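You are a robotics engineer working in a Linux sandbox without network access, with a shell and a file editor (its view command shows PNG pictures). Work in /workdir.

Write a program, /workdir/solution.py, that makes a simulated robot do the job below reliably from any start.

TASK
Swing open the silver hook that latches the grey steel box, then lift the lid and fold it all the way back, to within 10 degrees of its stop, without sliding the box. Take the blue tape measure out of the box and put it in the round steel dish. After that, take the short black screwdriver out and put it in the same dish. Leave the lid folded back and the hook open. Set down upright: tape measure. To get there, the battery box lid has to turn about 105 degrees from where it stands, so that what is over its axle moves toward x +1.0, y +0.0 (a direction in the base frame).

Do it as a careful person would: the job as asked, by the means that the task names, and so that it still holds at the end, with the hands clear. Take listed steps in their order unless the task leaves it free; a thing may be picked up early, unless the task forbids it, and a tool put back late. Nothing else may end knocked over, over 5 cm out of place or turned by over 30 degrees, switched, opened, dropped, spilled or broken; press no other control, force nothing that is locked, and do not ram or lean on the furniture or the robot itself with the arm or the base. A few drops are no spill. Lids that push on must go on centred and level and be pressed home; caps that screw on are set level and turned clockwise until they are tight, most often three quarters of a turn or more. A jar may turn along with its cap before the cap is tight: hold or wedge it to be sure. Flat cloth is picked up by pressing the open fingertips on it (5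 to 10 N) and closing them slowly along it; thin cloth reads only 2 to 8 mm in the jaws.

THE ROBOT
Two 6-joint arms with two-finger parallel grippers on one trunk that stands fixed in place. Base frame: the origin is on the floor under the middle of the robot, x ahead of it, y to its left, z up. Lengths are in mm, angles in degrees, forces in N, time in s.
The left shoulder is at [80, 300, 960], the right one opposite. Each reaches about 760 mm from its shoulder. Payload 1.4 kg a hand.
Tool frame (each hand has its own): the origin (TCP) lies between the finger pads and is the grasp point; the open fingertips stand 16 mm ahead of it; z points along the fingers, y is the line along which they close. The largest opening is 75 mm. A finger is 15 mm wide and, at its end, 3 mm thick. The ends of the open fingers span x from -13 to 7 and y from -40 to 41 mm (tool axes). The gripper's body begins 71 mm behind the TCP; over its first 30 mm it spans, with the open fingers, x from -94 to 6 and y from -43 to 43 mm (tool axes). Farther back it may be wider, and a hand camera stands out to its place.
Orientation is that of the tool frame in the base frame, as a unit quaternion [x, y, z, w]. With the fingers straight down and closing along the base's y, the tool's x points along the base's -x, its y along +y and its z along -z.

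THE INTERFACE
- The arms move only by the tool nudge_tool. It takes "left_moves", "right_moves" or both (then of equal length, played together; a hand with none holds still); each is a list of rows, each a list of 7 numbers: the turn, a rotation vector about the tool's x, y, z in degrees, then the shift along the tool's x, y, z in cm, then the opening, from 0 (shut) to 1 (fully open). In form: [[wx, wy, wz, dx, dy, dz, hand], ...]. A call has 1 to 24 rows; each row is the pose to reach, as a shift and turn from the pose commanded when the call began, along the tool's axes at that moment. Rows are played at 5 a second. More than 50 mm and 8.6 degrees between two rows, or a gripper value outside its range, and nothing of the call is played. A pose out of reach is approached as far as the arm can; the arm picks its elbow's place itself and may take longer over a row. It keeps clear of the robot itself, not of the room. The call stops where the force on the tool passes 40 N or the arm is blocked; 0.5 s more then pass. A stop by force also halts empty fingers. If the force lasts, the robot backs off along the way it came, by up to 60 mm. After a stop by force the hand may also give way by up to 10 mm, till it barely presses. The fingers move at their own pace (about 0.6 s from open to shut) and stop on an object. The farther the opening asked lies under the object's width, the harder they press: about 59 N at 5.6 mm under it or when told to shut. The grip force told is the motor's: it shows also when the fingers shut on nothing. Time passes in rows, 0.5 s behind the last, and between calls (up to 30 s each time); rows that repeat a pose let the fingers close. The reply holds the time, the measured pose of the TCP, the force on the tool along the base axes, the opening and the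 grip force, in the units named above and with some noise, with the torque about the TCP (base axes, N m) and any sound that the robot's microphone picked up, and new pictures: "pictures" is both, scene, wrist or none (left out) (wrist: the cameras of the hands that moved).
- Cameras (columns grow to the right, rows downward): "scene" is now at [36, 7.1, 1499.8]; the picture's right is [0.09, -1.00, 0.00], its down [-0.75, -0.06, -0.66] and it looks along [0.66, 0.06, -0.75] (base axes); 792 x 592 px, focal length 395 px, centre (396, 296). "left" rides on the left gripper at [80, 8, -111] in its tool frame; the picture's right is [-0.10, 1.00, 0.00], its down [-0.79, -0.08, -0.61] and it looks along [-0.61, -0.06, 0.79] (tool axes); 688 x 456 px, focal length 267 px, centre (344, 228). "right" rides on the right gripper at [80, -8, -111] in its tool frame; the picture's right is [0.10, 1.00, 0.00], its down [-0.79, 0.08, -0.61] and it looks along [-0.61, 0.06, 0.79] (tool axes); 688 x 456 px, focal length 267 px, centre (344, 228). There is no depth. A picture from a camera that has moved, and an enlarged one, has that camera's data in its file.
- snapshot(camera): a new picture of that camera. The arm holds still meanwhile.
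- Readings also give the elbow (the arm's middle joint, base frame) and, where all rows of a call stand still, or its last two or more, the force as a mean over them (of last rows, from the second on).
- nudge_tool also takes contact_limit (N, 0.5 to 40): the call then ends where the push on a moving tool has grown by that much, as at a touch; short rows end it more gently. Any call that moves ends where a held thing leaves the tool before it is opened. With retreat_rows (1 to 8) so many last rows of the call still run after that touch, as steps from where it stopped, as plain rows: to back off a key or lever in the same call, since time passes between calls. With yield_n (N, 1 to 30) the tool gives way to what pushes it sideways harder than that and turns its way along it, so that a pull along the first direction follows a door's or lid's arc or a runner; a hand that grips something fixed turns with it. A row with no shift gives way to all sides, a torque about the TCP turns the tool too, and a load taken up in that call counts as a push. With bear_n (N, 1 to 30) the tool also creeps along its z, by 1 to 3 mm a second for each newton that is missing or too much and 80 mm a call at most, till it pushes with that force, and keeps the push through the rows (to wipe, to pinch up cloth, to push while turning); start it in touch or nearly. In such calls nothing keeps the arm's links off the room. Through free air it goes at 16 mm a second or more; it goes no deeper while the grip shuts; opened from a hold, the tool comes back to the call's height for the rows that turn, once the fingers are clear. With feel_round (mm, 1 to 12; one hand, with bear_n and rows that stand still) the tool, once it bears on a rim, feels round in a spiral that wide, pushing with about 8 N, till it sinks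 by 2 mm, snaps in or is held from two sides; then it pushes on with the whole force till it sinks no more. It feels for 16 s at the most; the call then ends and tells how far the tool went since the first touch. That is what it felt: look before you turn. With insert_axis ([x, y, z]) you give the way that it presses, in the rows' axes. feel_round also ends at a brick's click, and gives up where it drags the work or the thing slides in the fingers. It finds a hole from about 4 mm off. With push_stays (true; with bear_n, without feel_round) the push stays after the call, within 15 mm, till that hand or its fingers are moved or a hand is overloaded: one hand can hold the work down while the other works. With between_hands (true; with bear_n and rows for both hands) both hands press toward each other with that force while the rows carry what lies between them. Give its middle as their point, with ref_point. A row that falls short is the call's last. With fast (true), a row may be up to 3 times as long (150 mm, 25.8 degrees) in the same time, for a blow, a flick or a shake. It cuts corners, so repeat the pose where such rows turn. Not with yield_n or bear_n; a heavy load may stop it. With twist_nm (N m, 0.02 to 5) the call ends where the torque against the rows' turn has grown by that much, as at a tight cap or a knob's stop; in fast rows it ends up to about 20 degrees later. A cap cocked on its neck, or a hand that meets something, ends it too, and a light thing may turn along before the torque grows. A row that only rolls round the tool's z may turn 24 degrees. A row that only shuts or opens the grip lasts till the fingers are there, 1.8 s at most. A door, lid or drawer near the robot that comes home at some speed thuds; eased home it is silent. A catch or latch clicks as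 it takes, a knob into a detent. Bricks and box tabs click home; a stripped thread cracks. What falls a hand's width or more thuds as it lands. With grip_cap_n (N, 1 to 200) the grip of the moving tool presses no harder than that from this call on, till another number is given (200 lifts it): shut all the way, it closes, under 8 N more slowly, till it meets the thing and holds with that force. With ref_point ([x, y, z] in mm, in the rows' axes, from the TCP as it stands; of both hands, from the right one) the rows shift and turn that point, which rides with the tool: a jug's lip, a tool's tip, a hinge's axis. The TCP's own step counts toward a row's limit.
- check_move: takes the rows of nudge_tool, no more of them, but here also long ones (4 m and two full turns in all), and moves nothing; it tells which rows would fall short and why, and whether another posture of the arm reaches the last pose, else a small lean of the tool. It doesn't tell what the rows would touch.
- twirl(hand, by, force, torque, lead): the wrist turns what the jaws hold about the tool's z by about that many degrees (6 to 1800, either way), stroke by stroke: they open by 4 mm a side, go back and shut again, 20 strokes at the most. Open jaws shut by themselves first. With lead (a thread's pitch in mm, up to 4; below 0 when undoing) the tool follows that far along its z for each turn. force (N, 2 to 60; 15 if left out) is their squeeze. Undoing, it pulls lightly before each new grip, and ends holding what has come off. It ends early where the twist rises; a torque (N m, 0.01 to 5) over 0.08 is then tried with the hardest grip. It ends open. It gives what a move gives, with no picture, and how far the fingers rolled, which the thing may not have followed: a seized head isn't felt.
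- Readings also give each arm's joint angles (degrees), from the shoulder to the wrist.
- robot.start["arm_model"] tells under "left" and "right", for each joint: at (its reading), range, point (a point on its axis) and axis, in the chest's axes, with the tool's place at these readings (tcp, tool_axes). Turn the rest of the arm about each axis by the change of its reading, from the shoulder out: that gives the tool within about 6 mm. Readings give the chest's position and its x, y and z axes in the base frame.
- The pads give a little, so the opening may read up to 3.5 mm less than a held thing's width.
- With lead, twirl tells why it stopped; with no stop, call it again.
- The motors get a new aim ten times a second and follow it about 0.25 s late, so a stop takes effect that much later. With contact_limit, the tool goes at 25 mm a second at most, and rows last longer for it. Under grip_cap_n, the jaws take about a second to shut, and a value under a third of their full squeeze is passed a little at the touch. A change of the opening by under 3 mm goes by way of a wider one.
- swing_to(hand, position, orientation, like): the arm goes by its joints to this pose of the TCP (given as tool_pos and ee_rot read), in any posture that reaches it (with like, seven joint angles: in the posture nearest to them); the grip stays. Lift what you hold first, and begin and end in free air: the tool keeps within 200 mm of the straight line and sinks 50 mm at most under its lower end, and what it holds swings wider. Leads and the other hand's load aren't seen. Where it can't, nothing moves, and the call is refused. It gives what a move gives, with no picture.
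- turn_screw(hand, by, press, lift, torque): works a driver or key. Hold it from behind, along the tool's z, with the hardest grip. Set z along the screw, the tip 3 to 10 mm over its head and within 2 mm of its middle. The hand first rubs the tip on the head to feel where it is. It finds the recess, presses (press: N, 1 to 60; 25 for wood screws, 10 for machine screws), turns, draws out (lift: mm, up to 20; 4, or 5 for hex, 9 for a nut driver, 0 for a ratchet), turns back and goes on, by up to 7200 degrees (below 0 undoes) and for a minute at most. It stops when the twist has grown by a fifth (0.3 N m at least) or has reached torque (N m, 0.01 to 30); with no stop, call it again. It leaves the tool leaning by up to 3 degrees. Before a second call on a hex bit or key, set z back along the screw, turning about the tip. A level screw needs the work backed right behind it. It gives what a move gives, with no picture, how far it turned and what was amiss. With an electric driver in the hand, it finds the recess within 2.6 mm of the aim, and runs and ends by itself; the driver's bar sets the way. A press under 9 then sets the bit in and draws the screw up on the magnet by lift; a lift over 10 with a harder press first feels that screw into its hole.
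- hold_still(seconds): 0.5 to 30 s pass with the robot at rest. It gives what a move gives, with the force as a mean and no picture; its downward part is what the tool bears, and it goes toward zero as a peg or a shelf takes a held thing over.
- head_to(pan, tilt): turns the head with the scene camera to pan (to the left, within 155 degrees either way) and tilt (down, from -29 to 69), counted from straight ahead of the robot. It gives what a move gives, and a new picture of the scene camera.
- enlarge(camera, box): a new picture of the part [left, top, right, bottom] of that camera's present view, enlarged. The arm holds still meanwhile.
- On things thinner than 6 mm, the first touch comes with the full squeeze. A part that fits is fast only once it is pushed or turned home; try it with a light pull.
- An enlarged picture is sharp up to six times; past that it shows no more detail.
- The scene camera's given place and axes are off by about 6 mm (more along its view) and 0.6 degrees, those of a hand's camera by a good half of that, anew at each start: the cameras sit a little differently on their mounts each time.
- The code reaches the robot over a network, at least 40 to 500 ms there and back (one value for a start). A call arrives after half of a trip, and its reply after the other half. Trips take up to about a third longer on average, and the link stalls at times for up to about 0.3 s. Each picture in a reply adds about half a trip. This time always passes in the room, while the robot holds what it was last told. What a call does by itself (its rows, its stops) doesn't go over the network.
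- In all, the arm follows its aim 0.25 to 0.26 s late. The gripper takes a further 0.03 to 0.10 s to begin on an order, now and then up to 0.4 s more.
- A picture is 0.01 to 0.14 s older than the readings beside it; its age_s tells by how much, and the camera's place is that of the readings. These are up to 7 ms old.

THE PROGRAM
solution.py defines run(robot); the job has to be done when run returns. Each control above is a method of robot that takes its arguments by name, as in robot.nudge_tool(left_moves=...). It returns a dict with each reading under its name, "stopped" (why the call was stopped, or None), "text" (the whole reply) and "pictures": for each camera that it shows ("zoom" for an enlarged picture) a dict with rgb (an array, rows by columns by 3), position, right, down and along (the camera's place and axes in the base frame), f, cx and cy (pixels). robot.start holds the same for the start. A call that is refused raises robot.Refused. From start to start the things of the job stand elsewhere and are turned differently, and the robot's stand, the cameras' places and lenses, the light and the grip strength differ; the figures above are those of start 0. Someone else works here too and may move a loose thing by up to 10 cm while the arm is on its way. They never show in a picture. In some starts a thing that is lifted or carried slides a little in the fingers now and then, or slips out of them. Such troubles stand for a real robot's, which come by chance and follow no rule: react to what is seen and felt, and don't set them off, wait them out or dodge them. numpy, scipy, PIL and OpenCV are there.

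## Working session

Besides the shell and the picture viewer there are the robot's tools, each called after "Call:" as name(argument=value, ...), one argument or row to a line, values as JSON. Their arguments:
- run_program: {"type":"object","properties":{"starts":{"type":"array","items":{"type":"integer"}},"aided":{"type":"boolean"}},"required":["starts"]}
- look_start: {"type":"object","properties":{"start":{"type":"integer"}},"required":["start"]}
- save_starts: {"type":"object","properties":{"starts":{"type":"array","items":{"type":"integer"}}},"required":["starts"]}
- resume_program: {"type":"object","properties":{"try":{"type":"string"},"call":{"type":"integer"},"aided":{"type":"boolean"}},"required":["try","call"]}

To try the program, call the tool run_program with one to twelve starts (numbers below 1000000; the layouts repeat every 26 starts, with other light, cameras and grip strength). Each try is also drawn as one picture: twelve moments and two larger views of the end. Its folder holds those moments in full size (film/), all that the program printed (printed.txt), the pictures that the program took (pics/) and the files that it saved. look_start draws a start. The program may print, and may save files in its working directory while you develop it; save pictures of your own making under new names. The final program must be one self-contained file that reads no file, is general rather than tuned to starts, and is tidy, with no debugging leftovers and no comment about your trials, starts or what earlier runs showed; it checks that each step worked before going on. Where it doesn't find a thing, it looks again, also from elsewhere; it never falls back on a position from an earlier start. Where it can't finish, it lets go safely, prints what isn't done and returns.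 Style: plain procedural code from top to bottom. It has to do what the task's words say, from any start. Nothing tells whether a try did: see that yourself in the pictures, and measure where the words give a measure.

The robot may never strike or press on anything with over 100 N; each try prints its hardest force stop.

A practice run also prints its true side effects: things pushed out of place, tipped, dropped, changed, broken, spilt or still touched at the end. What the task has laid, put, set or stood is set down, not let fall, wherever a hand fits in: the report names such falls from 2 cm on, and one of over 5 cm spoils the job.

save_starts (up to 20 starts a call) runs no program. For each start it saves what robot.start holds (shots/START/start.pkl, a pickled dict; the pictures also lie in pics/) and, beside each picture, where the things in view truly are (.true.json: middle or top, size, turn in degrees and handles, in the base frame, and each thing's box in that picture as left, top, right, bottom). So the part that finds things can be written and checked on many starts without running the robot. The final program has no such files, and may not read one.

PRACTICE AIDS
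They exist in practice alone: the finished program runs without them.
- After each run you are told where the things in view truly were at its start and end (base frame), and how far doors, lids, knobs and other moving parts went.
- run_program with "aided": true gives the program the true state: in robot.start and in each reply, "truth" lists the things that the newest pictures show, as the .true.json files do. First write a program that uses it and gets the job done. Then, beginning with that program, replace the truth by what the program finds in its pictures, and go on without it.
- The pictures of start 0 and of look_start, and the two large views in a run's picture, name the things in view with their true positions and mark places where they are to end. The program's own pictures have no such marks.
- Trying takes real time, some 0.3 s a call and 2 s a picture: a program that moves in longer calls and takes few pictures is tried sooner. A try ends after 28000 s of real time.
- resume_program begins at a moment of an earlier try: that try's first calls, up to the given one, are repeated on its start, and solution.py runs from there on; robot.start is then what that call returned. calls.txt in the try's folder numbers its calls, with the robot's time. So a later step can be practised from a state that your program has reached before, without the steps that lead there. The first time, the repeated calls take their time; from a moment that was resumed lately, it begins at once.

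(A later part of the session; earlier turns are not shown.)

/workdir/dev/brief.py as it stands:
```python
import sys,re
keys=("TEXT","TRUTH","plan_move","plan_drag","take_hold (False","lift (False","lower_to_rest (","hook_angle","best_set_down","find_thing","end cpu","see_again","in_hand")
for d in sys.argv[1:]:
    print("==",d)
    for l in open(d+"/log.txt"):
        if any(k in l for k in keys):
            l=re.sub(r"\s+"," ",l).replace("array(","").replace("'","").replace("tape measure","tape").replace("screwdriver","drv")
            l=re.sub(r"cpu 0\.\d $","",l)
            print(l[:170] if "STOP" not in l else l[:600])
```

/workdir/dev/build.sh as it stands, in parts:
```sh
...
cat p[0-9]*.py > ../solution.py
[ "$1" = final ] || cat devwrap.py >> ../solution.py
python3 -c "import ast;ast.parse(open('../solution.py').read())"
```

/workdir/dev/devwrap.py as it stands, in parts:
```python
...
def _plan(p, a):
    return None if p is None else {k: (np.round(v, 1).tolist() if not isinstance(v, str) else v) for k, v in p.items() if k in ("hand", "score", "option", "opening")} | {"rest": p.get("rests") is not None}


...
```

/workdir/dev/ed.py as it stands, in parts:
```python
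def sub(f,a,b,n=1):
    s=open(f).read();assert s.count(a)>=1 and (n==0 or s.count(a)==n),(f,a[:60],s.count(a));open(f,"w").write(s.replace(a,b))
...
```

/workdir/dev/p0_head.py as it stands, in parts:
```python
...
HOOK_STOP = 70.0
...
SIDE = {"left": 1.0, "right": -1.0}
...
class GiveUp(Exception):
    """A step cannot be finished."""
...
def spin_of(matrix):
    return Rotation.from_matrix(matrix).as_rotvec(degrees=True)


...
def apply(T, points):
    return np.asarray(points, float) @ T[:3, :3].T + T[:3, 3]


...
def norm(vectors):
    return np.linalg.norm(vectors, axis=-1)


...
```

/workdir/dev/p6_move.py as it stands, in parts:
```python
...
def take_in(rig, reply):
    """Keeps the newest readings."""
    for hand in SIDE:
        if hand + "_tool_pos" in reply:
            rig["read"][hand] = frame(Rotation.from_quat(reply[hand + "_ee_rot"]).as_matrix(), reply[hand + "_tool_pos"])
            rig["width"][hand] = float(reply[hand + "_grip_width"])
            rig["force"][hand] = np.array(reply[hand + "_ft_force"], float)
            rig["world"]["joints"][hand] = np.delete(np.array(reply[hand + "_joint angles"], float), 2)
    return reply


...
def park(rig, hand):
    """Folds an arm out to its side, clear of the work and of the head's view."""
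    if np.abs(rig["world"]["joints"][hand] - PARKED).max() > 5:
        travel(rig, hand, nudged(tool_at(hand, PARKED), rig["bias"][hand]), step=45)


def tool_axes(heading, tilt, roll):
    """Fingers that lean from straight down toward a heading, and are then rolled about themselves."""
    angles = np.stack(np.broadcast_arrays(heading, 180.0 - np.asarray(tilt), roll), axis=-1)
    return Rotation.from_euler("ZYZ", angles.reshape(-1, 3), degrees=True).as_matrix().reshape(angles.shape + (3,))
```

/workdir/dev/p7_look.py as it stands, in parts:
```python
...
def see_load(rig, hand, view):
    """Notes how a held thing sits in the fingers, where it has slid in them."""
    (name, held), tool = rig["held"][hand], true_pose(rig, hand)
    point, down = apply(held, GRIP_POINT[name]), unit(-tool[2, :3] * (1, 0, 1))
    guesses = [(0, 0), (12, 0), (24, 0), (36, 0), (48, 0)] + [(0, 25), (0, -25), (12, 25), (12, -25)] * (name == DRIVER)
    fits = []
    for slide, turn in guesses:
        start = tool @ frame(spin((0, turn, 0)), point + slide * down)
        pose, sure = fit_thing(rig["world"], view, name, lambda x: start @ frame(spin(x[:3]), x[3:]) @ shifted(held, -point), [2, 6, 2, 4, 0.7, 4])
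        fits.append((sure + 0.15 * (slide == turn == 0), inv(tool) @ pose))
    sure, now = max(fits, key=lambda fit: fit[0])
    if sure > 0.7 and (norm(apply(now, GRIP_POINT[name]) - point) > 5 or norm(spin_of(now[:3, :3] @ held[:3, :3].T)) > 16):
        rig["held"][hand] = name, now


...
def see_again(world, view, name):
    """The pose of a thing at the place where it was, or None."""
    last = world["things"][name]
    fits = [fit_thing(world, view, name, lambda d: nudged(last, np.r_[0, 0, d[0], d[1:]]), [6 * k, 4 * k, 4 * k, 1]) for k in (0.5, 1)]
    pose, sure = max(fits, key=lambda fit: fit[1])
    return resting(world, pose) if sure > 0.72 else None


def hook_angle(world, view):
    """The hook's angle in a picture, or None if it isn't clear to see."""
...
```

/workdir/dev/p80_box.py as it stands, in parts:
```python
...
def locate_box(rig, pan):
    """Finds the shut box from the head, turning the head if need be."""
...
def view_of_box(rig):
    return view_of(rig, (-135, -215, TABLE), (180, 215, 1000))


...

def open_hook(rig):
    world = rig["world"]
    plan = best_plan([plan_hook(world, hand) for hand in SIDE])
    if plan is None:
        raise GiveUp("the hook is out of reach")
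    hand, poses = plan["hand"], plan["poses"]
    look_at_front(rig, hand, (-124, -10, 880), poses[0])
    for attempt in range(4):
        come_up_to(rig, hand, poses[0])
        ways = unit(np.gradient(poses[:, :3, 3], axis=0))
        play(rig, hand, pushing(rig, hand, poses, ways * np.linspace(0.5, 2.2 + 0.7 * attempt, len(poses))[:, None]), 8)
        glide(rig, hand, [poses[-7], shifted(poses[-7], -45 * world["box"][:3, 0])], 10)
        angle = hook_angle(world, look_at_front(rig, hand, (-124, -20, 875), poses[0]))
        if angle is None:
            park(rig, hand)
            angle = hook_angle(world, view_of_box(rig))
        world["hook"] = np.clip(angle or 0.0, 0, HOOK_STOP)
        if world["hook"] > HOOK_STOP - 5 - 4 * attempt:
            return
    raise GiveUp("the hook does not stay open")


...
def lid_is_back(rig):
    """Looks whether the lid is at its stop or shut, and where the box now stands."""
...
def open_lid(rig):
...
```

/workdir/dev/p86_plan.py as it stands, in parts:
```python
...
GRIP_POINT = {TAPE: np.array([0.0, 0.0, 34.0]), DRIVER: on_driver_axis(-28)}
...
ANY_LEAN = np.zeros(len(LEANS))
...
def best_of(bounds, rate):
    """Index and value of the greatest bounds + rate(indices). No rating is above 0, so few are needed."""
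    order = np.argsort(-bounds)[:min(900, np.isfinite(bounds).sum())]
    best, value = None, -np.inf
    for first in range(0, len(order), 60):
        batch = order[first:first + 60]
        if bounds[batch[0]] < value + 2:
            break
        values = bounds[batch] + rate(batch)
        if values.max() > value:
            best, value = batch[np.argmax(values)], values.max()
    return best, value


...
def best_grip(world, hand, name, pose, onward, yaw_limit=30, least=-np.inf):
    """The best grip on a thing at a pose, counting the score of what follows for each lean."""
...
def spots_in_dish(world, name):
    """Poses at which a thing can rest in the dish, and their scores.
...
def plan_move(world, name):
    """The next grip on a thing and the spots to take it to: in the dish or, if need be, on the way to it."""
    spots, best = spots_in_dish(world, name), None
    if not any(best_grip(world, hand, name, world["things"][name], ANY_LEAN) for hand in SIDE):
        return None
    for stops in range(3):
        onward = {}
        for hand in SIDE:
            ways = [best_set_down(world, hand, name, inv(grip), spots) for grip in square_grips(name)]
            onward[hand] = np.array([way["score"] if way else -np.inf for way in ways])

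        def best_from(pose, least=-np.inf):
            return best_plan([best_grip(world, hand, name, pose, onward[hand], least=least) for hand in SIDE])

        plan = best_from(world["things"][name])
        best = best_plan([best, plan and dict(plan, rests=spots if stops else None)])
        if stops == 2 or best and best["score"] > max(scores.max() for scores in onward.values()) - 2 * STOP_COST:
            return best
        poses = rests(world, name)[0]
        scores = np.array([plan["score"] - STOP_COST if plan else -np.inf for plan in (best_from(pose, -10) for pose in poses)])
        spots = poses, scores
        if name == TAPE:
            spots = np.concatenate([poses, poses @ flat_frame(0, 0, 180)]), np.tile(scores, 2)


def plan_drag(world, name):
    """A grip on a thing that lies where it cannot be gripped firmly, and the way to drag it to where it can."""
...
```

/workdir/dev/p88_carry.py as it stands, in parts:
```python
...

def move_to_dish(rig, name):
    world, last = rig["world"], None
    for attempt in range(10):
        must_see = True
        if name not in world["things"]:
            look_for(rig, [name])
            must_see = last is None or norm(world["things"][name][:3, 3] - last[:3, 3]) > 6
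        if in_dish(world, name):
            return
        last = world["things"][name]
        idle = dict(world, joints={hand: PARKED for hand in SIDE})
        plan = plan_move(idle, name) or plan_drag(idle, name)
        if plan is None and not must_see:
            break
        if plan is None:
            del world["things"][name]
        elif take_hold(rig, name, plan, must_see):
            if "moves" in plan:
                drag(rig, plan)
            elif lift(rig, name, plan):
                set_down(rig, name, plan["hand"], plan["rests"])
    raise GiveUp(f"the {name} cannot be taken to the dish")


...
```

View /workdir/pics/t.png

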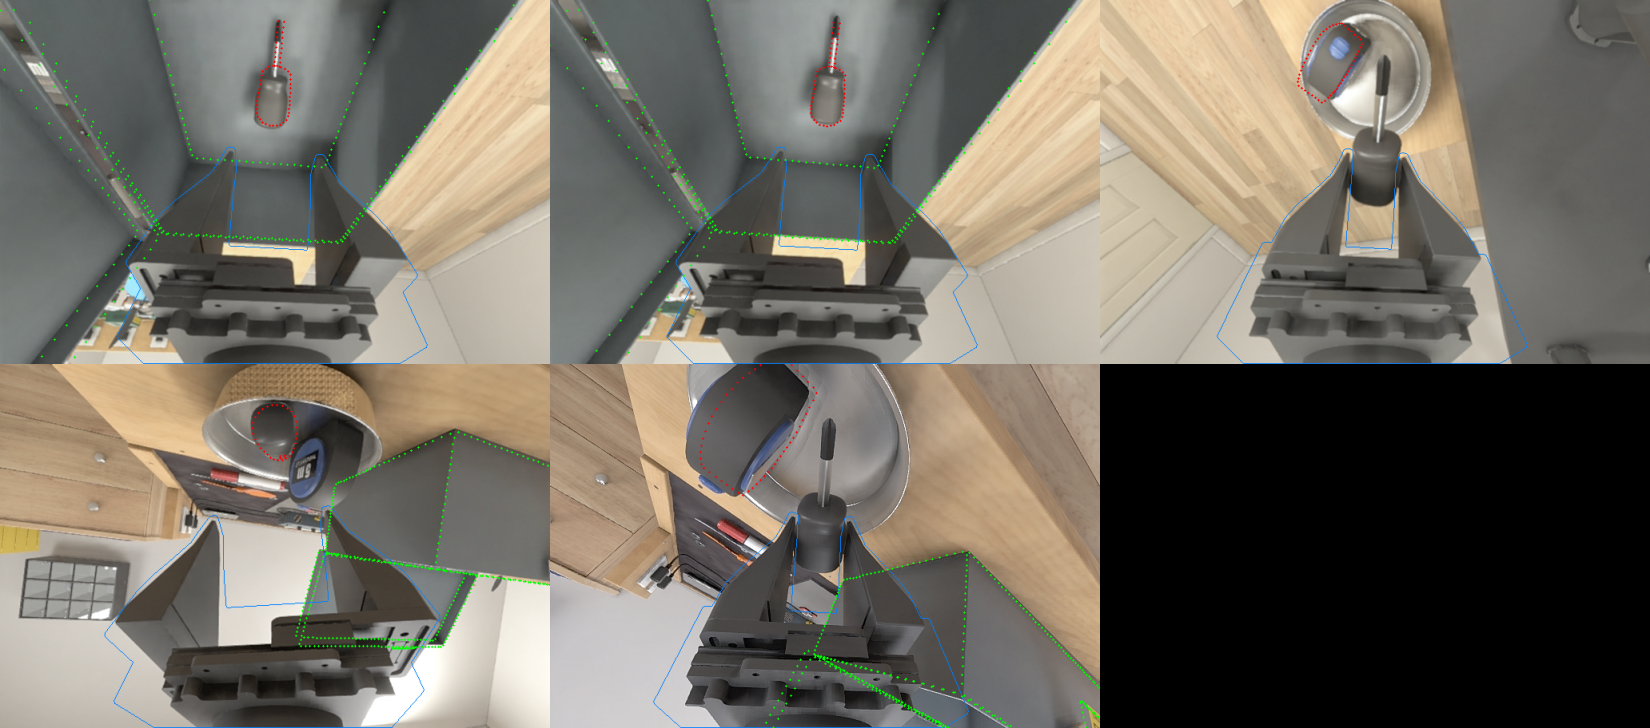

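```bash
cd /workdir/dev; python - <<'E'
from ed import *
sub("p7_look.py","if sure > 0.72 else None","if sure > 0.64 else None")
sub("p7_look.py",'''    if sure > 0.7 and (norm(apply(now, GRIP_POINT[name]) - point) > 5 or norm(spin_of(now[:3, :3] @ held[:3, :3].T)) > 16):
''','''    slid, turned = apply(now, GRIP_POINT[name]) - point, norm(spin_of(now[:3, :3] @ held[:3, :3].T))
    if sure > 0.7 and (slid @ down > 5 or norm(slid) > 9 or turned > 16):
''')
sub("p86_plan.py",'''    spots, best = spots_in_dish(world, name), None
    if not any(best_grip(world, hand, name, world["things"][name], ANY_LEAN) for hand in SIDE):
        return None
''','''    spots, best = spots_in_dish(world, name), None
    if not any(best_grip(world, hand, name, world["things"][name], ANY_LEAN) for hand in SIDE):
        return plan_drag(world, name)
''')
sub("p86_plan.py",'''
        def best_from(pose''','''        if not np.isfinite(list(onward.values())).any():
            raise GiveUp(f"no place in the dish is within reach for the {name}")

        def best_from(pose''')
sub("p86_plan.py",'''            return best
        poses = rests''','''            return best or plan_drag(world, name)
        poses = rests''')
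sub("p86_plan.py","        if not np.isfinite(list(onward.values())).any():","        if not stops and not np.isfinite(list(onward.values())).any():")
sub("p88_carry.py","plan = plan_move(idle, name) or plan_drag(idle, name)","plan = plan_move(idle, name)")
sub("p9_run.py",'''        open_hook(rig)
        to_do.pop(0)
        open_lid(rig)
        to_do.pop(0)
''','''        for step in (open_hook, open_lid):
            try:
                step(rig)
            except GiveUp:
                park_both(rig)
                locate_box(rig, np.degrees(np.arctan2(world["box"][1, 3], world["box"][0, 3])))
                step(rig)
            to_do.pop(0)
''')
sub("p9_run.py",'''            move_to_dish(rig, name)
        to_do.pop(0)
''','''            move_to_dish(rig, name)
        to_do[0] = "leave the lid folded back and the hook open"
        check_box(rig)
        to_do.pop(0)
''')
sub("p6_move.py",'''def tool_axes''','''def park_both(rig):
    for hand in SIDE:
        park(rig, hand)


def tool_axes''')
sub("p88_carry.py",'''    for hand in SIDE:
        park(rig, hand)
''','''    park_both(rig)
''',2)
open("p80_box.py","a").write('''

def check_box(rig):
    """Makes sure that the lid is still folded back and, where the head can see it, that the hook is still open."""
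    park_both(rig)
    if not lid_is_back(rig):
        raise GiveUp("the lid has fallen shut")
    angle = hook_angle(rig["world"], view_of_box(rig))
    if angle is not None and angle < HOOK_STOP - 25:
        raise GiveUp("the hook has swung back")
''')
sub("devwrap.py",'| {"rest": p.get("rests") is not None}','| {"rest": p.get("rests") is not None, "drag": "moves" in p}')
E
./build.sh; cat mc1.txt | cut -c1-190
```

```text
ok   0 L22 tape [ -56.  -15. -119.] r -19 o58[180,0,-18,0,0,13]->(-28,-275,180) -0 4s
ok   1 L12 scre [ 45.  88. -63.] r -13 o75[180,20,6,-15,2,15]->(20,-361,-90) -0 2s || r -38 o58[180,50,6,-30,1,9]->(-39,-358,-95) -9 45s
FAIL 2 L21 dish [  11. -292.] l -41 o58[0,40,0,0,0,17]->(-110,-270,-45) -39 3s | r -20 o58[0,63,0,0,2,9]->(-4,-319,-29) -0 1s || drag l -1 [0, -10, 0, 0, 0, 13]->(-10,60,-89) 11s | drag l -1
ok   3 L21 tape [ 58.   9. -85.] l -58 o58[0,50,12,15,1,16]->(-110,-270,-45) -36 6s | r -21 o58[0,57,6,0,1,12]->(-39,-404,-14) -13 1s
ok   4 L18 scre [-66.  15. -72.] l -9 o58[0,40,6,0,0,17]->(44,-361,-30) -7 2s || drag l -11 [0, 0, 0, 60, 1, 12]->(-24,22,-41) 2s | l -29 o58[0,0,6,15,0,10]->(-110,-270,0) -24 31s | r -8 o58
ok   5 L17 dish [  37. -477.] l -27 o58[0,40,12,0,0,17]->(-110,-270,-29) -21 8s | r -3 o58[0,50,0,0,0,16]->(52,-504,29) -0 1s || l -47 o58[180,0,12,0,0,7]->(-110,-270,29) -32 16s | r -8 o58[
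ok   6 L11 tape [ 52.   4. -80.] r -18 o58[180,10,18,0,0,14]->(4,-329,165) -2 2s
```

Call:
run_program(
  starts=[59,63,67,68,74,76],
  aided=true,
)

```text
start 59: the program ran to its end; ended at 300 s after 136 calls; force stops 0; side effects: none; picture: runs/017_start59/film.png
truly, at the start (base frame, mm): battery box hook middle [491.0, 65.0, 880.0], turned to 0.0 degrees (shut 0.0, open 70.0); battery box lid middle [573.0, -5.0, 904.0], turned to -0.0 degrees (shut 0.0, open 105.0); tape measure middle [530.0, -35.0, 797.0], turned -135.0 degrees; dish top [263.0, -270.0, 774.0], turned 30.0 degrees; steel parts dish middle [263.0, -270.0, 781.0], turned 30.0 degrees; marker pen middle [444.0, -359.0, 769.0], turned -132.0 degrees; grey propeller middle [475.0, -404.0, 765.0], turned -129.0 degrees; orange propeller middle [521.0, -443.0, 765.0], turned -139.0 degrees; washer middle [487.0, -555.0, 761.0], turned -135.0 degrees; cell key middle [677.0, -199.0, 783.0], slid to -0.0 (shut 0.0, open 2.0); washer middle [521.0, -571.0, 761.0], turned -135.0 degrees; cell checker middle [687.0, -207.0, 773.0], turned -127.0 degrees; steel battery box middle [573.0, -7.0, 821.0], turned -135.0 degrees; charger's balance board middle [742.0, -339.0, 772.0], turned -145.0 degrees; balance board lead middle [740.0, -422.0, 770.0]; fireproof charging slab top [788.0, -301.0, 766.0], turned -135.0 degrees
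truly, at the end (base frame, mm): battery box hook middle [478.0, 52.0, 857.0], turned to 70.0 degrees (shut 0.0, open 70.0); battery box lid middle [678.0, -111.0, 980.0], turned to 105.0 degrees (shut 0.0, open 105.0); tape measure middle [288.0, -294.0, 807.0], turned -136.0 degrees; dish top [263.0, -270.0, 774.0], turned 29.0 degrees; stubby screwdriver middle [238.0, -273.0, 790.0], turned -93.0 degrees; steel parts dish middle [263.0, -270.0, 781.0], turned 29.0 degrees
truly, parts that move: battery box hook turns from 0 (shut) to 70 (open) degrees: 0 at the start, 0 to 70 on the way, 70 at the end; battery box lid turns from 0 (shut) to 105 (open) degrees: -0 at the start, -0 to 105 on the way, 105 at the end; cell key slides from 0 (shut) to 2 (open) mm: -0 at the start, -0 to -0 on the way, -0 at the end; start key slides from 0 (shut) to 2 (open) mm: -0 at the start, -0 to -0 on the way, -0 at the end; current dial turns from 0 (shut) to 120 (open) degrees: 0 at the start, 0 to 0 on the way, 0 at the end
Done: hook open, lid folded back, tape measure and screwdriver in the dish.

start 63: the program ran to its end; ended at 330 s after 140 calls; force stops 0; side effects: none; picture: runs/017_start63/film.png
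truly, at the start (base frame, mm): battery box hook middle [420.0, -6.0, 880.0], turned to 0.0 degrees (shut 0.0, open 70.0); battery box lid middle [502.0, -76.0, 904.0], turned to -0.0 degrees (shut 0.0, open 105.0); dish top [244.0, -330.0, 774.0], turned -113.0 degrees; steel parts dish middle [244.0, -330.0, 781.0], turned -113.0 degrees; marker pen middle [373.0, -430.0, 769.0], turned -132.0 degrees; grey propeller middle [404.0, -475.0, 765.0], turned -129.0 degrees; orange propeller middle [450.0, -514.0, 765.0], turned -139.0 degrees; steel battery box middle [502.0, -78.0, 821.0], turned -135.0 degrees; cell key middle [606.0, -270.0, 783.0], slid to -0.0 (shut 0.0, open 2.0); cell checker middle [616.0, -277.0, 773.0], turned -127.0 degrees; washer middle [416.0, -626.0, 761.0], turned -135.0 degrees; sanding block middle [728.0, 191.0, 775.0], turned -135.0 degrees; washer middle [450.0, -641.0, 761.0], turned -135.0 degrees; charger's balance board middle [671.0, -409.0, 772.0], turned -145.0 degrees; small battery middle [711.0, -187.0, 778.0], turned 133.0 degrees; fireproof charging slab top [718.0, -371.0, 766.0], turned -135.0 degrees
truly, at the end (base frame, mm): battery box hook middle [407.0, -19.0, 857.0], turned to 70.0 degrees (shut 0.0, open 70.0); battery box lid middle [608.0, -181.0, 980.0], turned to 105.0 degrees (shut 0.0, open 105.0); tape measure middle [269.0, -308.0, 807.0], turned 135.0 degrees; dish top [244.0, -330.0, 774.0], turned -113.0 degrees; stubby screwdriver middle [221.0, -321.0, 790.0], turned 90.0 degrees; steel parts dish middle [244.0, -330.0, 781.0], turned -113.0 degrees
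truly, parts that move: battery box hook turns from 0 (shut) to 70 (open) degrees: 0 at the start, 0 to 70 on the way, 70 at the end; battery box lid turns from 0 (shut) to 105 (open) degrees: -0 at the start, -0 to 105 on the way, 105 at the end; cell key slides from 0 (shut) to 2 (open) mm: -0 at the start, -0 to -0 on the way, -0 at the end; start key slides from 0 (shut) to 2 (open) mm: -0 at the start, -0 to -0 on the way, -0 at the end
Done: hook open, lid folded back, tape measure and screwdriver in the dish.

start 67: the program ran to its end; ended at 316 s after 145 calls; force stops 0; side effects: none; picture: runs/017_start67/film.png
truly, at the start (base frame, mm): battery box hook middle [491.0, -6.0, 880.0], turned to 0.0 degrees (shut 0.0, open 70.0); battery box lid middle [573.0, -76.0, 904.0], turned to -0.0 degrees (shut 0.0, open 105.0); dish top [293.0, -332.0, 774.0], turned -41.0 degrees; steel parts dish middle [293.0, -332.0, 781.0], turned -41.0 degrees; marker pen middle [444.0, -430.0, 769.0], turned -132.0 degrees; grey propeller middle [475.0, -475.0, 765.0], turned -129.0 degrees; orange propeller middle [521.0, -514.0, 765.0], turned -139.0 degrees; steel battery box middle [573.0, -78.0, 821.0], turned -135.0 degrees; cell key middle [677.0, -270.0, 783.0], slid to -0.0 (shut 0.0, open 2.0); cell checker middle [687.0, -277.0, 773.0], turned -127.0 degrees; washer middle [487.0, -626.0, 761.0], turned -135.0 degrees; charger's balance board middle [742.0, -409.0, 772.0], turned -145.0 degrees; washer middle [521.0, -641.0, 761.0], turned -135.0 degrees; small battery middle [781.0, -187.0, 778.0], turned 133.0 degrees; fireproof charging slab top [788.0, -371.0, 766.0], turned -135.0 degrees; sanding block middle [799.0, 191.0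, 775.0], turned -135.0 degrees
truly, at the end (base frame, mm): battery box hook middle [478.0, -19.0, 857.0], turned to 70.0 degrees (shut 0.0, open 70.0); battery box lid middle [678.0, -181.0, 980.0], turned to 105.0 degrees (shut 0.0, open 105.0); tape measure middle [317.0, -308.0, 807.0], turned 136.0 degrees; dish top [294.0, -332.0, 774.0], turned -40.0 degrees; stubby screwdriver middle [273.0, -320.0, 790.0], turned 85.0 degrees; steel parts dish middle [294.0, -332.0, 781.0], turned -40.0 degrees
truly, parts that move: battery box hook turns from 0 (shut) to 70 (open) degrees: 0 at the start, 0 to 70 on the way, 70 at the end; battery box lid turns from 0 (shut) to 105 (open) degrees: -0 at the start, -0 to 105 on the way, 105 at the end; cell key slides from 0 (shut) to 2 (open) mm: -0 at the start, -0 to -0 on the way, -0 at the end
Done: hook open, lid folded back, tape measure and screwdriver in the dish.

start 68: the program ran to its end; ended at 376 s after 153 calls; force stops 0; side effects: none; picture: runs/017_start68/film.png
truly, at the start (base frame, mm): battery box hook middle [491.0, 65.0, 880.0], turned to 0.0 degrees (shut 0.0, open 70.0); battery box lid middle [573.0, -5.0, 904.0], turned to -0.0 degrees (shut 0.0, open 105.0); tape measure middle [530.0, -35.0, 797.0], turned -135.0 degrees; dish top [286.0, -315.0, 774.0], turned -97.0 degrees; steel parts dish middle [286.0, -315.0, 781.0], turned -97.0 degrees; marker pen middle [444.0, -359.0, 769.0], turned -132.0 degrees; grey propeller middle [475.0, -404.0, 765.0], turned -129.0 degrees; orange propeller middle [521.0, -443.0, 765.0], turned -139.0 degrees; washer middle [487.0, -555.0, 761.0], turned -135.0 degrees; cell key middle [677.0, -199.0, 783.0], slid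 to -0.0 (shut 0.0, open 2.0); washer middle [521.0, -571.0, 761.0], turned -135.0 degrees; cell checker middle [687.0, -207.0, 773.0], turned -127.0 degrees; steel battery box middle [573.0, -7.0, 821.0], turned -135.0 degrees; charger's balance board middle [742.0, -339.0, 772.0], turned -145.0 degrees; balance board lead middle [740.0, -422.0, 770.0]; fireproof charging slab top [788.0, -301.0, 766.0], turned -135.0 degrees
truly, at the end (base frame, mm): battery box hook middle [478.0, 52.0, 857.0], turned to 70.0 degrees (shut 0.0, open 70.0); battery box lid middle [678.0, -111.0, 980.0], turned to 105.0 degrees (shut 0.0, open 105.0); tape measure middle [304.0, -343.0, 807.0], turned -151.0 degrees; dish top [287.0, -315.0, 774.0], turned -97.0 degrees; stubby screwdriver middle [264.0, -319.0, 790.0], turned -105.0 degrees; steel parts dish middle [287.0, -315.0, 781.0], turned -97.0 degrees
truly, parts that move: battery box hook turns from 0 (shut) to 70 (open) degrees: 0 at the start, 0 to 70 on the way, 70 at the end; battery box lid turns from 0 (shut) to 105 (open) degrees: -0 at the start, -0 to 105 on the way, 105 at the end; cell key slides from 0 (shut) to 2 (open) mm: -0 at the start, -0 to -0 on the way, -0 at the end
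Done: hook open, lid folded back, tape measure and screwdriver in the dish.

start 74: the program ran to its end; ended at 386 s after 178 calls; force stops 0; side effects: none; picture: runs/017_start74/film.png
truly, at the start (base frame, mm): battery box hook middle [420.0, -77.0, 880.0], turned to 0.0 degrees (shut 0.0, open 70.0); battery box lid middle [502.0, -146.0, 904.0], turned to -0.0 degrees (shut 0.0, open 105.0); dish top [264.0, -346.0, 774.0], turned -29.0 degrees; steel parts dish middle [264.0, -346.0, 781.0], turned -29.0 degrees; marker pen middle [373.0, -501.0, 769.0], turned -132.0 degrees; grey propeller middle [404.0, -546.0, 765.0], turned -129.0 degrees; orange propeller middle [450.0, -585.0, 765.0], turned -139.0 degrees; cell key middle [606.0, -340.0, 783.0], slid to -0.0 (shut 0.0, open 2.0); cell checker middle [616.0, -348.0, 773.0], turned -127.0 degrees; steel battery box middle [502.0, -148.0, 821.0], turned -135.0 degrees; washer middle [416.0, -697.0, 761.0], turned -135.0 degrees; charger's balance board middle [671.0, -480.0, 772.0], turned -145.0 degrees; washer middle [450.0, -712.0, 761.0], turned -135.0 degrees; balance board lead middle [669.0, -563.0, 770.0]; fireproof charging slab top [718.0, -442.0, 766.0], turned -135.0 degrees; small battery middle [711.0, -258.0, 778.0], turned 133.0 degrees
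truly, at the end (base frame, mm): battery box hook middle [407.0, -90.0, 857.0], turned to 70.0 degrees (shut 0.0, open 70.0); battery box lid middle [608.0, -252.0, 980.0], turned to 105.0 degrees (shut 0.0, open 105.0); tape measure middle [288.0, -324.0, 807.0], turned 136.0 degrees; dish top [264.0, -346.0, 774.0], turned -29.0 degrees; stubby screwdriver middle [249.0, -335.0, 783.0], turned 93.0 degrees; steel parts dish middle [264.0, -346.0, 781.0], turned -29.0 degrees
truly, parts that move: battery box hook turns from 0 (shut) to 70 (open) degrees: 0 at the start, 0 to 70 on the way, 70 at the end; battery box lid turns from 0 (shut) to 105 (open) degrees: -0 at the start, -0 to 105 on the way, 105 at the end; cell key slides from 0 (shut) to 2 (open) mm: -0 at the start, -0 to -0 on the way, -0 at the end; start key slides from 0 (shut) to 2 (open) mm: -0 at the start, -0 to -0 on the way, -0 at the end
Done: hook open, lid folded back, tape measure and screwdriver in the dish.

start 76: the program ran to its end; ended at 232 s after 92 calls; force stops 0; side effects: tape measure was dropped, not set down; tape measure was let fall 14 cm into its place; picture: runs/017_start76/film.png
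truly, at the start (base frame, mm): battery box hook middle [491.0, 65.0, 880.0], turned to 0.0 degrees (shut 0.0, open 70.0); battery box lid middle [573.0, -5.0, 904.0], turned to -0.0 degrees (shut 0.0, open 105.0); tape measure middle [530.0, -35.0, 797.0], turned -135.0 degrees; dish top [255.0, -291.0, 774.0], turned 94.0 degrees; steel parts dish middle [255.0, -291.0, 781.0], turned 94.0 degrees; marker pen middle [444.0, -359.0, 769.0], turned -132.0 degrees; grey propeller middle [475.0, -404.0, 765.0], turned -129.0 degrees; orange propeller middle [521.0, -443.0, 765.0], turned -139.0 degrees; washer middle [487.0, -555.0, 761.0], turned -135.0 degrees; cell key middle [677.0, -199.0, 783.0], slid to -0.0 (shut 0.0, open 2.0); washer middle [521.0, -571.0, 761.0], turned -135.0 degrees; cell checker middle [687.0, -207.0, 773.0], turned -127.0 degrees; steel battery box middle [573.0, -7.0, 821.0], turned -135.0 degrees; charger's balance board middle [742.0, -339.0, 772.0], turned -145.0 degrees; balance board lead middle [740.0, -422.0, 770.0]; fireproof charging slab top [788.0, -301.0, 766.0], turned -135.0 degrees
truly, at the end (base frame, mm): battery box hook middle [478.0, 52.0, 857.0], turned to 70.0 degrees (shut 0.0, open 70.0); battery box lid middle [678.0, -111.0, 980.0], turned to 105.0 degrees (shut 0.0, open 105.0); tape measure middle [523.0, -153.0, 797.0], turned -152.0 degrees; dish top [255.0, -291.0, 774.0], turned 94.0 degrees; stubby screwdriver middle [608.0, 42.0, 780.0], turned -135.0 degrees; steel parts dish middle [255.0, -291.0, 781.0], turned 94.0 degrees
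truly, parts that move: battery box hook turns from 0 (shut) to 70 (open) degrees: 0 at the start, 0 to 70 on the way, 70 at the end; battery box lid turns from 0 (shut) to 105 (open) degrees: -0 at the start, -0 to 105 on the way, 105 at the end; cell key slides from 0 (shut) to 2 (open) mm: -0 at the start, -0 to -0 on the way, -0 at the end
Stopped: the tape measure cannot be taken to the dish. Not done: put the tape measure in the dish; put the screwdriver in the dish.
```

```bash
cd /workdir/runs; python ../dev/brief.py 017_start76 | cut -c1-220 | tail -60; echo; wc -l ../dev/mc1.txt; grep -c FAIL ../dev/mc1.txt; ps aux | grep t_mc | head -3
```

```text
== 017_start76
[9 22s] TRUTH {hook: 0.0,  lid: -0.0, tape: [-11, -50, 764, -90] tilt 1, stee: [-24, -426, 760, 139] tilt 0, box: [573.0, -7.0, -45.0]} 
[30 80s] TRUTH {hook: 70.0} 
[30 80s] hook_angle 69.83153839161382 
[54 135s] TRUTH { lid: 105.0, stub: [-10, 59, 764, -90] tilt 0} 
[60 150s] find_thing (tape, [-10.3, -50. , 764. , 90.5])) cpu 2.0 
[60 150s] find_thing (drv, [ -9.3, 60.6, 764. , -90.7])) cpu 3.7 
[60 150s] plan_move {hand: right, opening: 75.0, score: -14.1, option: [0.0, 20.0, 0.0, 15.0, 2.0, 16.0], rest: False, drag: False} cpu 3.4 
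[66 180s] see_again (tape, [-10.8, -50.4, 764. , 90.1])) 
[69 185s] see_again (tape, [-11.5, -50.6, 764. , 92.9])) 
[75 195s] TRUTH {tape: [-12, -60, 850, -74] tilt 1} 
[75 195s] best_set_down {score: -3.0, option: [0.0, 0.0], rest: False, drag: False} [ 4.2 -420.6 774. 90. ] 
[76 201s] TEXT heard: thud 
[76 201s] TEXT stopped in row 19 (right hand): the held thing left the tool; the commanded pose is now the measured one 
[76 201s] TEXT STOP nudge_tool stopped in row 19 (right hand): the held thing left the tool; the commanded pose is now the measured one right joints allow a turn about the tools z of: [160.0, -80.0] | heard: thud | stopp
[83 218s] TRUTH {tape: [67, -138, 764, -107] tilt 1, stub: [-11, 60, 764, -90] tilt 0, stee: [-25, -425, 760, 139] tilt 0, box: [573.0, -8.0, -45.0]} 
[87 222s] find_thing (tape, [ 68.9, -138.1, 764. , 73.2])) cpu 1.8 
[87 222s] plan_drag None 
[87 222s] plan_move None 
[92 231s] find_thing (tape, [ 67.9, -139.1, 764. , 73.5])) cpu 2.5 
[92 231s] plan_drag None 
[92 231s] plan_move None 
[92 231s] end cpu 58 

65 ../dev/mc1.txt
7
agent     5554  0.0  0.0   4320  2648 ?        S    23:11   0:00 grep t_mc
```

```bash
cd /workdir/dev; wc -l p*.py; cat p86_plan.py
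```

```text
   98 p0_head.py
   92 p1_arm.py
  186 p2_vis.py
   85 p3_box.py
  169 p4_world.py
   76 p50_scene.py
  192 p55_things.py
  199 p6_move.py
  146 p7_look.py
  212 p80_box.py
  240 p86_plan.py
  249 p88_carry.py
   63 p9_run.py
 2007 total


# ---------------------------------------------------------------- planning grips and set-downs

THING_BALLS = {TAPE: np.array([(x, y, z, 0) for x, z in TAPE_PROFILE for y in (-14, 14)]),
               DRIVER: np.array([(*on_driver_axis(x), r) for x, r in ((-32, 16.5), (-22, 15.5), (-9, 13.5), (0, 10), (20, 3), (32, 3), (45, 2.5))])}
GRIP_POINT = {TAPE: np.array([0.0, 0.0, 34.0]), DRIVER: on_driver_axis(-28)}
GRIP_SHIFTS = {TAPE: np.array([(0, 0, 0), (0, 0, 11), (0, 0, 20.0)]), DRIVER: np.array([(0, 0, 0), (12, 0, -1.5)])}
OPENINGS = (46.0, 58.0, 75.0)
LEAST_GAP = 2.0
PAD = np.array([-4.0, 0.0, 3.0])
APPROACH_OPENING, RELEASE_OPENING = 58.0, 43.0
NEAR, HOVER = 40.0, 95.0
LEANS = combinations((0, 180), (-30, -20, -10, 0, 10, 20, 30, 40, 50, 57, 63))
ANY_LEAN = np.zeros(len(LEANS))
STOP_COST = 15.0


def fingertips(opening):
    """Corners of the fingers' front halves, as balls in the tool frame."""
    return np.array([(x, side * (opening / 2 + thick), z, 0) for z, far, thick in FINGER_CUTS[:5] for x in (far, 7) for side in (1, -1)])


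def moved_balls(T, balls):
    return np.c_[apply(T, balls[:, :3]), balls[:, 3]]


def lowest(poses, balls):
    """Height of the lowest point of some balls, for each pose."""
    return (poses[:, 2, :3] @ balls[:, :3].T - balls[:, 3]).min(axis=1) + poses[:, 2, 3]


def backed_off(tools, distance):
    """Poses from which the tool comes down between or onto something: up, and a little back along the fingers."""
    y, z = tools[..., :3, 1], tools[..., :3, 2]
    return frames(tools[..., :3, :3], tools[..., :3, 3] + distance * unit(UP - y * y[..., 2:] - 0.4 * z))


def reach_score(hand, tools):
    """How easily the arm reaches poses and the way to them (0 at best, -inf where it does not)."""
    room = np.min([joints_for(hand, backed_off(tools, distance))[1] for distance in (0, HOVER)], axis=0)
    return np.where(room > 3, 0.6 * (np.minimum(room, 15) - 15), -np.inf)


def gap_score(gap, least, wanted):
    return np.where(gap > least, -14 * (np.maximum(wanted - gap, 0) / (wanted - least)) ** 2, -np.inf)


def best_of(bounds, rate):
    """Index and value of the greatest bounds + rate(indices). No rating is above 0, so few are needed."""
    order = np.argsort(-bounds)[:min(900, np.isfinite(bounds).sum())]
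    best, value = None, -np.inf
    for first in range(0, len(order), 60):
        batch = order[first:first + 60]
        if bounds[batch[0]] < value + 2:
            break
        values = bounds[batch] + rate(batch)
        if values.max() > value:
            best, value = batch[np.argmax(values)], values.max()
    return best, value


def best_plan(plans):
    return max(filter(None, plans), key=lambda plan: plan["score"], default=None)


def square_grips(name):
    """Tool poses on a thing, in its own frame, for each lean of the fingers along it."""
    axes = tool_axes(*LEANS.T, 0.0)
    grips = frames(axes, GRIP_POINT[name] - axes @ PAD)
    short = np.maximum(3 - lowest(grips, fingertips(APPROACH_OPENING)), 0) / -axes[:, 2, 2]
    short = np.minimum(short, 6) if name == DRIVER else np.maximum(LEANS[:, 1] - 50, 0)
    return frames(axes, grips[:, :3, 3] - axes[:, :, 2] * short[:, None])


def room_score(world, hand, name, tools, opening):
    """Rates the room that the hand has at some grips or set-downs and on its way there."""
    balls = hand_balls(hand, opening)
    gap = np.min([clearance(world, hand, backed_off(tools, distance), balls, (name, "floor", "dish")) for distance in (0, NEAR, HOVER)], axis=0)
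    gap = np.minimum(gap, lowest(tools, palm_balls(hand)) - BOX_FLOOR)
    to_dish = (dish_distance(world, centres_of(tools, balls)) - balls[:, 3]).min(axis=1)
    return gap_score(gap, LEAST_GAP, 18) + gap_score(to_dish, 0, 8) / 2


def surface_points(name):
    """Points all over a thing, in its own frame."""
    if name == DRIVER:
        places = np.arange(-47.5, 47, 2.5)
        radii = np.interp(places, *np.transpose(DRIVER_PROFILE + [(5.1, 2.5)]))
        return np.vstack([circle(r, 12) @ np.eye(3)[1:] + on_driver_axis(x) for x, r in zip(places, radii)])
    ring = np.vstack([line_of(a, b, 6)[1:] for a, b in zip(np.roll(TAPE_PROFILE, 1, axis=0), TAPE_PROFILE)]) - (0, 31)
    layers = [(1.0, 0), (1.0, 14), (1.0, -14)] + [(scale, y) for scale in (0.75, 0.5, 0.25) for y in (16.3, -16.3)]
    return np.vstack([np.insert(ring * scale + (0, 31), 1, y, axis=1) for scale, y in layers])


@functools.cache
def grip_table(name, opening):
    """The ways to close the fingers on a thing from an opening, in the thing's frame, and how well each holds.

    A grip may be askew. It is firm if the fingers square the thing as they close; the others serve only to drag it.
    """
    options = combinations(range(len(LEANS)), range(-30, 31, 6), range(-90, 91, 15), range(len(GRIP_SHIFTS[name])))
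    leans, skews, shifts = options[:, 0].astype(int), options[:, 1:3], GRIP_SHIFTS[name][options[:, 3].astype(int)]
    points, turns = GRIP_POINT[name] + shifts, Rotation.from_euler("xz", skews, degrees=True).as_matrix()
    squares = frames(np.eye(3), shifts) @ square_grips(name)[leans]
    skewed = frames(turns, points) @ frames(np.eye(3), -points)
    tools = skewed @ squares
    short = np.maximum(2.5 - lowest(tools, fingertips(opening)), 0) / np.maximum(-tools[:, 2, 2], 0.1)
    back = frames(np.eye(3), short[:, None] * (0, 0, -1))
    tools, squares = tools @ back, squares @ back
    depth = points[:, 2] - lowest(squares, fingertips(opening))
    keep = depth > 3.5
    x, y, z = np.moveaxis(((surface_points(name) - tools[keep, None, :3, 3]) @ tools[keep, :3, :3]).astype(np.float32), -1, 0)
    passed = (z < 18) & (x < 9 + 0.15 * (16 - z)) & (x > -11 - 1.05 * (16 - z))
    slack = np.full(len(tools), -1.0)
    slack[keep] = opening / 2 - np.abs(y * passed).max(axis=1)
    scores = gap_score(slack, 3, 11) / 2 + gap_score(depth, 3.5, 12) - np.abs(LEANS[leans, 1]) / 20 - norm(shifts) / 6
    scores -= 0.02 * skews[:, 0] ** 2 + np.interp(np.abs(skews[:, 1]), (0, 15, 30, 60, 90), (0, 2, 8, 14, 8))
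    keep = np.isfinite(scores)
    return {"tools": tools[keep], "squares": squares[keep], "leans": leans[keep], "yaws": skews[keep, 1], "scores": scores[keep],
            "options": np.c_[LEANS[leans], options[:, 1:], depth][keep]}


def best_grip(world, hand, name, pose, onward, yaw_limit=30, least=-np.inf):
    """The best grip on a thing at a pose, counting the score of what follows for each lean."""
    plans = []
    for opening in OPENINGS:
        table = grip_table(name, opening)
        bounds = table["scores"] + onward[table["leans"]]
        rows = np.flatnonzero((np.abs(table["yaws"]) <= yaw_limit) & (table["scores"] > least) & np.isfinite(bounds))
        rows = rows[joints_for(hand, pose @ table["tools"][rows])[1] > 3]
        palm = palm_balls(hand)
        rows = rows[(wall_distance(world, centres_of(pose @ table["tools"][rows], palm)) - palm[:, 3] > LEAST_GAP).all(axis=1)]
        tools = pose @ table["tools"][rows]
        best, score = best_of(bounds[rows] + reach_score(hand, tools), lambda batch: room_score(world, hand, name, tools[batch], opening))
        if best is not None:
            row = rows[best]
            plans.append({"hand": hand, "tool": tools[best], "held": inv(table["squares"][row]), "opening": opening, "score": score,
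                          "yaw": table["yaws"][row], "option": table["options"][row]})
    return best_plan(plans)


def best_set_down(world, hand, name, held, spots):
    """The best way to set a held thing down on one of some spots (poses and their scores), or None."""
    point, (poses, scores) = GRIP_POINT[name], spots
    skews = combinations((0,), range(-20, 21, 10)) if name == TAPE else combinations(range(-40, 41, 10), range(-30, 31, 10))
    skewed = frames(Rotation.from_euler("xy", skews, degrees=True).as_matrix(), point) @ frame(None, -point) @ inv(held)
    rise = -np.minimum(lowest(skewed, moved_balls(held, THING_BALLS[name])), lowest(skewed, fingertips(RELEASE_OPENING)) - 1)
    skewed[:, 2, 3] += rise
    tools = (poses[:, None] @ skewed).reshape(-1, 4, 4)
    bounds = (scores[:, None] - skews ** 2 @ (0.004, 0.008) - np.where(rise < 11, 0.1 * rise ** 2, np.inf)).ravel()
    best, score = best_of(bounds + reach_score(hand, tools), lambda batch: room_score(world, hand, name, tools[batch], RELEASE_OPENING))
    if best is None:
        return None
    return {"tool": tools[best], "spot": poses[best // len(skews)], "score": score, "option": skews[best % len(skews)]}


def flat_frames(places, yaws, height):
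    return frames(Rotation.from_euler("z", yaws[:, None], degrees=True).as_matrix(), np.c_[places, height + 0 * yaws])


def spots_in_dish(world, name):
    """Poses at which a thing can rest in the dish, and their scores.

    The tape measure stands to one side and away from the arm, which leaves the way free for the screwdriver.
    """
    if name == TAPE:
        options = combinations(range(0, 360, 15), (0,), (-32, 32))
    else:
        options = combinations(range(0, 360, 10), range(-10, 16, 5), range(-36, 37, 4))
    poses = flat_frames(0 * options[:, 1:] + world["dish"], options[:, 0], DISH_FLOOR) @ flat_frames(options[:, 1:], 0 * options[:, 0], 0)
    if name == TAPE:
        away = unit(min((world["dish"] - (BASE_X, side * BASE_Y) for side in SIDE.values()), key=norm))
        bearings = np.degrees(np.arccos(np.clip(unit(poses[:, :2, 3] - world["dish"]) @ away, -1, 1)))
        return poses, -0.15 * np.abs(bearings - 55)
    scores = 0
    for balls, least in ((THING_BALLS[name], 2), (np.array([(-28, y, 24, 0) for y in (-26, 26)]), 0)):
        centres = centres_of(poses, balls)
        to_tape = blocks_distance(centres, world["things"][TAPE], THING_BLOCKS[TAPE]) - balls[:, 3]
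        scores += gap_score((dish_distance(world, centres) - balls[:, 3]).min(axis=1), least, 8) / 2
        scores += gap_score(to_tape.min(axis=1), 3, 12 if least else 24) / 2
    keep = np.argsort(-scores)[:60]
    return poses[keep], scores[keep]


def rests(world, name):
    """Poses in the box and on the bench beside it at which a thing can be put down for a new grip, and their scores."""
    places = [(-10, -125), (-10, -60), (0, 10), (-110, -270), (-75, -255), (10, -255)]
    options = np.array([(u, v, yaw) for u, v in places for yaw in range(0, 180 if name == TAPE else 360, 15)], float)
    poses = world["box"] @ flat_frames(options[:, :2], options[:, 2], np.where(options[:, 1] < -195, TABLE, BOX_FLOOR))
    balls = THING_BALLS[name]
    poses = poses[(room_distance(world, centres_of(poses, balls), (name, "floor")) - balls[:, 3]).min(axis=1) > 10]
    return poses, np.zeros(len(poses))


def plan_move(world, name):
    """The next grip on a thing and the spots to take it to: in the dish or, if need be, on the way to it."""
    spots, best = spots_in_dish(world, name), None
    if not any(best_grip(world, hand, name, world["things"][name], ANY_LEAN) for hand in SIDE):
        return plan_drag(world, name)
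    for stops in range(3):
        onward = {}
        for hand in SIDE:
            ways = [best_set_down(world, hand, name, inv(grip), spots) for grip in square_grips(name)]
            onward[hand] = np.array([way["score"] if way else -np.inf for way in ways])
        if not stops and not np.isfinite(list(onward.values())).any():
            raise GiveUp(f"no place in the dish is within reach for the {name}")

        def best_from(pose, least=-np.inf):
            return best_plan([best_grip(world, hand, name, pose, onward[hand], least=least) for hand in SIDE])

        plan = best_from(world["things"][name])
        best = best_plan([best, plan and dict(plan, rests=spots if stops else None)])
        if stops == 2 or best and best["score"] > max(scores.max() for scores in onward.values()) - 2 * STOP_COST:
            return best or plan_drag(world, name)
        poses = rests(world, name)[0]
        scores = np.array([plan["score"] - STOP_COST if plan else -np.inf for plan in (best_from(pose, -10) for pose in poses)])
        spots = poses, scores
        if name == TAPE:
            spots = np.concatenate([poses, poses @ flat_frame(0, 0, 180)]), np.tile(scores, 2)


def plan_drag(world, name):
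    """A grip on a thing that lies where it cannot be gripped firmly, and the way to drag it to where it can."""
    pose = world["things"][name]
    plan = best_plan([best_grip(world, hand, name, pose, ANY_LEAN, yaw_limit=90) for hand in SIDE])
    if plan is None:
        return None
    hand, point, balls = plan["hand"], apply(pose, GRIP_POINT[name]), THING_BALLS[name]
    squared = turn_about(point, (0, 0, plan["yaw"] * (abs(plan["yaw"]) <= 45))) @ pose
    drags = []
    for du, dv, turn in combinations((-60, -30, 0, 30, 60), (-40, 0, 40), (-30, 0, 30)):
        shift = world["box"][:3, :3] @ (du, dv, 0)
        moves = np.array([frame(None, share * shift) @ turn_about(point, (0, 0, share * turn)) for share in (0.25, 0.5, 0.75, 1)])
        gaps = (room_distance(world, centres_of(moves @ squared, balls), (name, "floor")) - balls[:, 3]).min(axis=1)
        score = (reach_score(hand, moves @ plan["tool"]) + room_score(world, hand, name, moves @ plan["tool"], plan["opening"])).min()
        if gaps.min() > 0 and gaps[-1] > 10 and np.isfinite(score) and apply(inv(world["box"]), point + shift)[0] > -115:
            after = best_plan([best_grip(world, other, name, moves[-1] @ squared, ANY_LEAN, least=-10) for other in SIDE])
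            drags.append(after and dict(plan, moves=moves, score=after["score"] + score / 3 - abs(turn) / 15 - norm(shift) / 40))
    return best_plan(drags)
```

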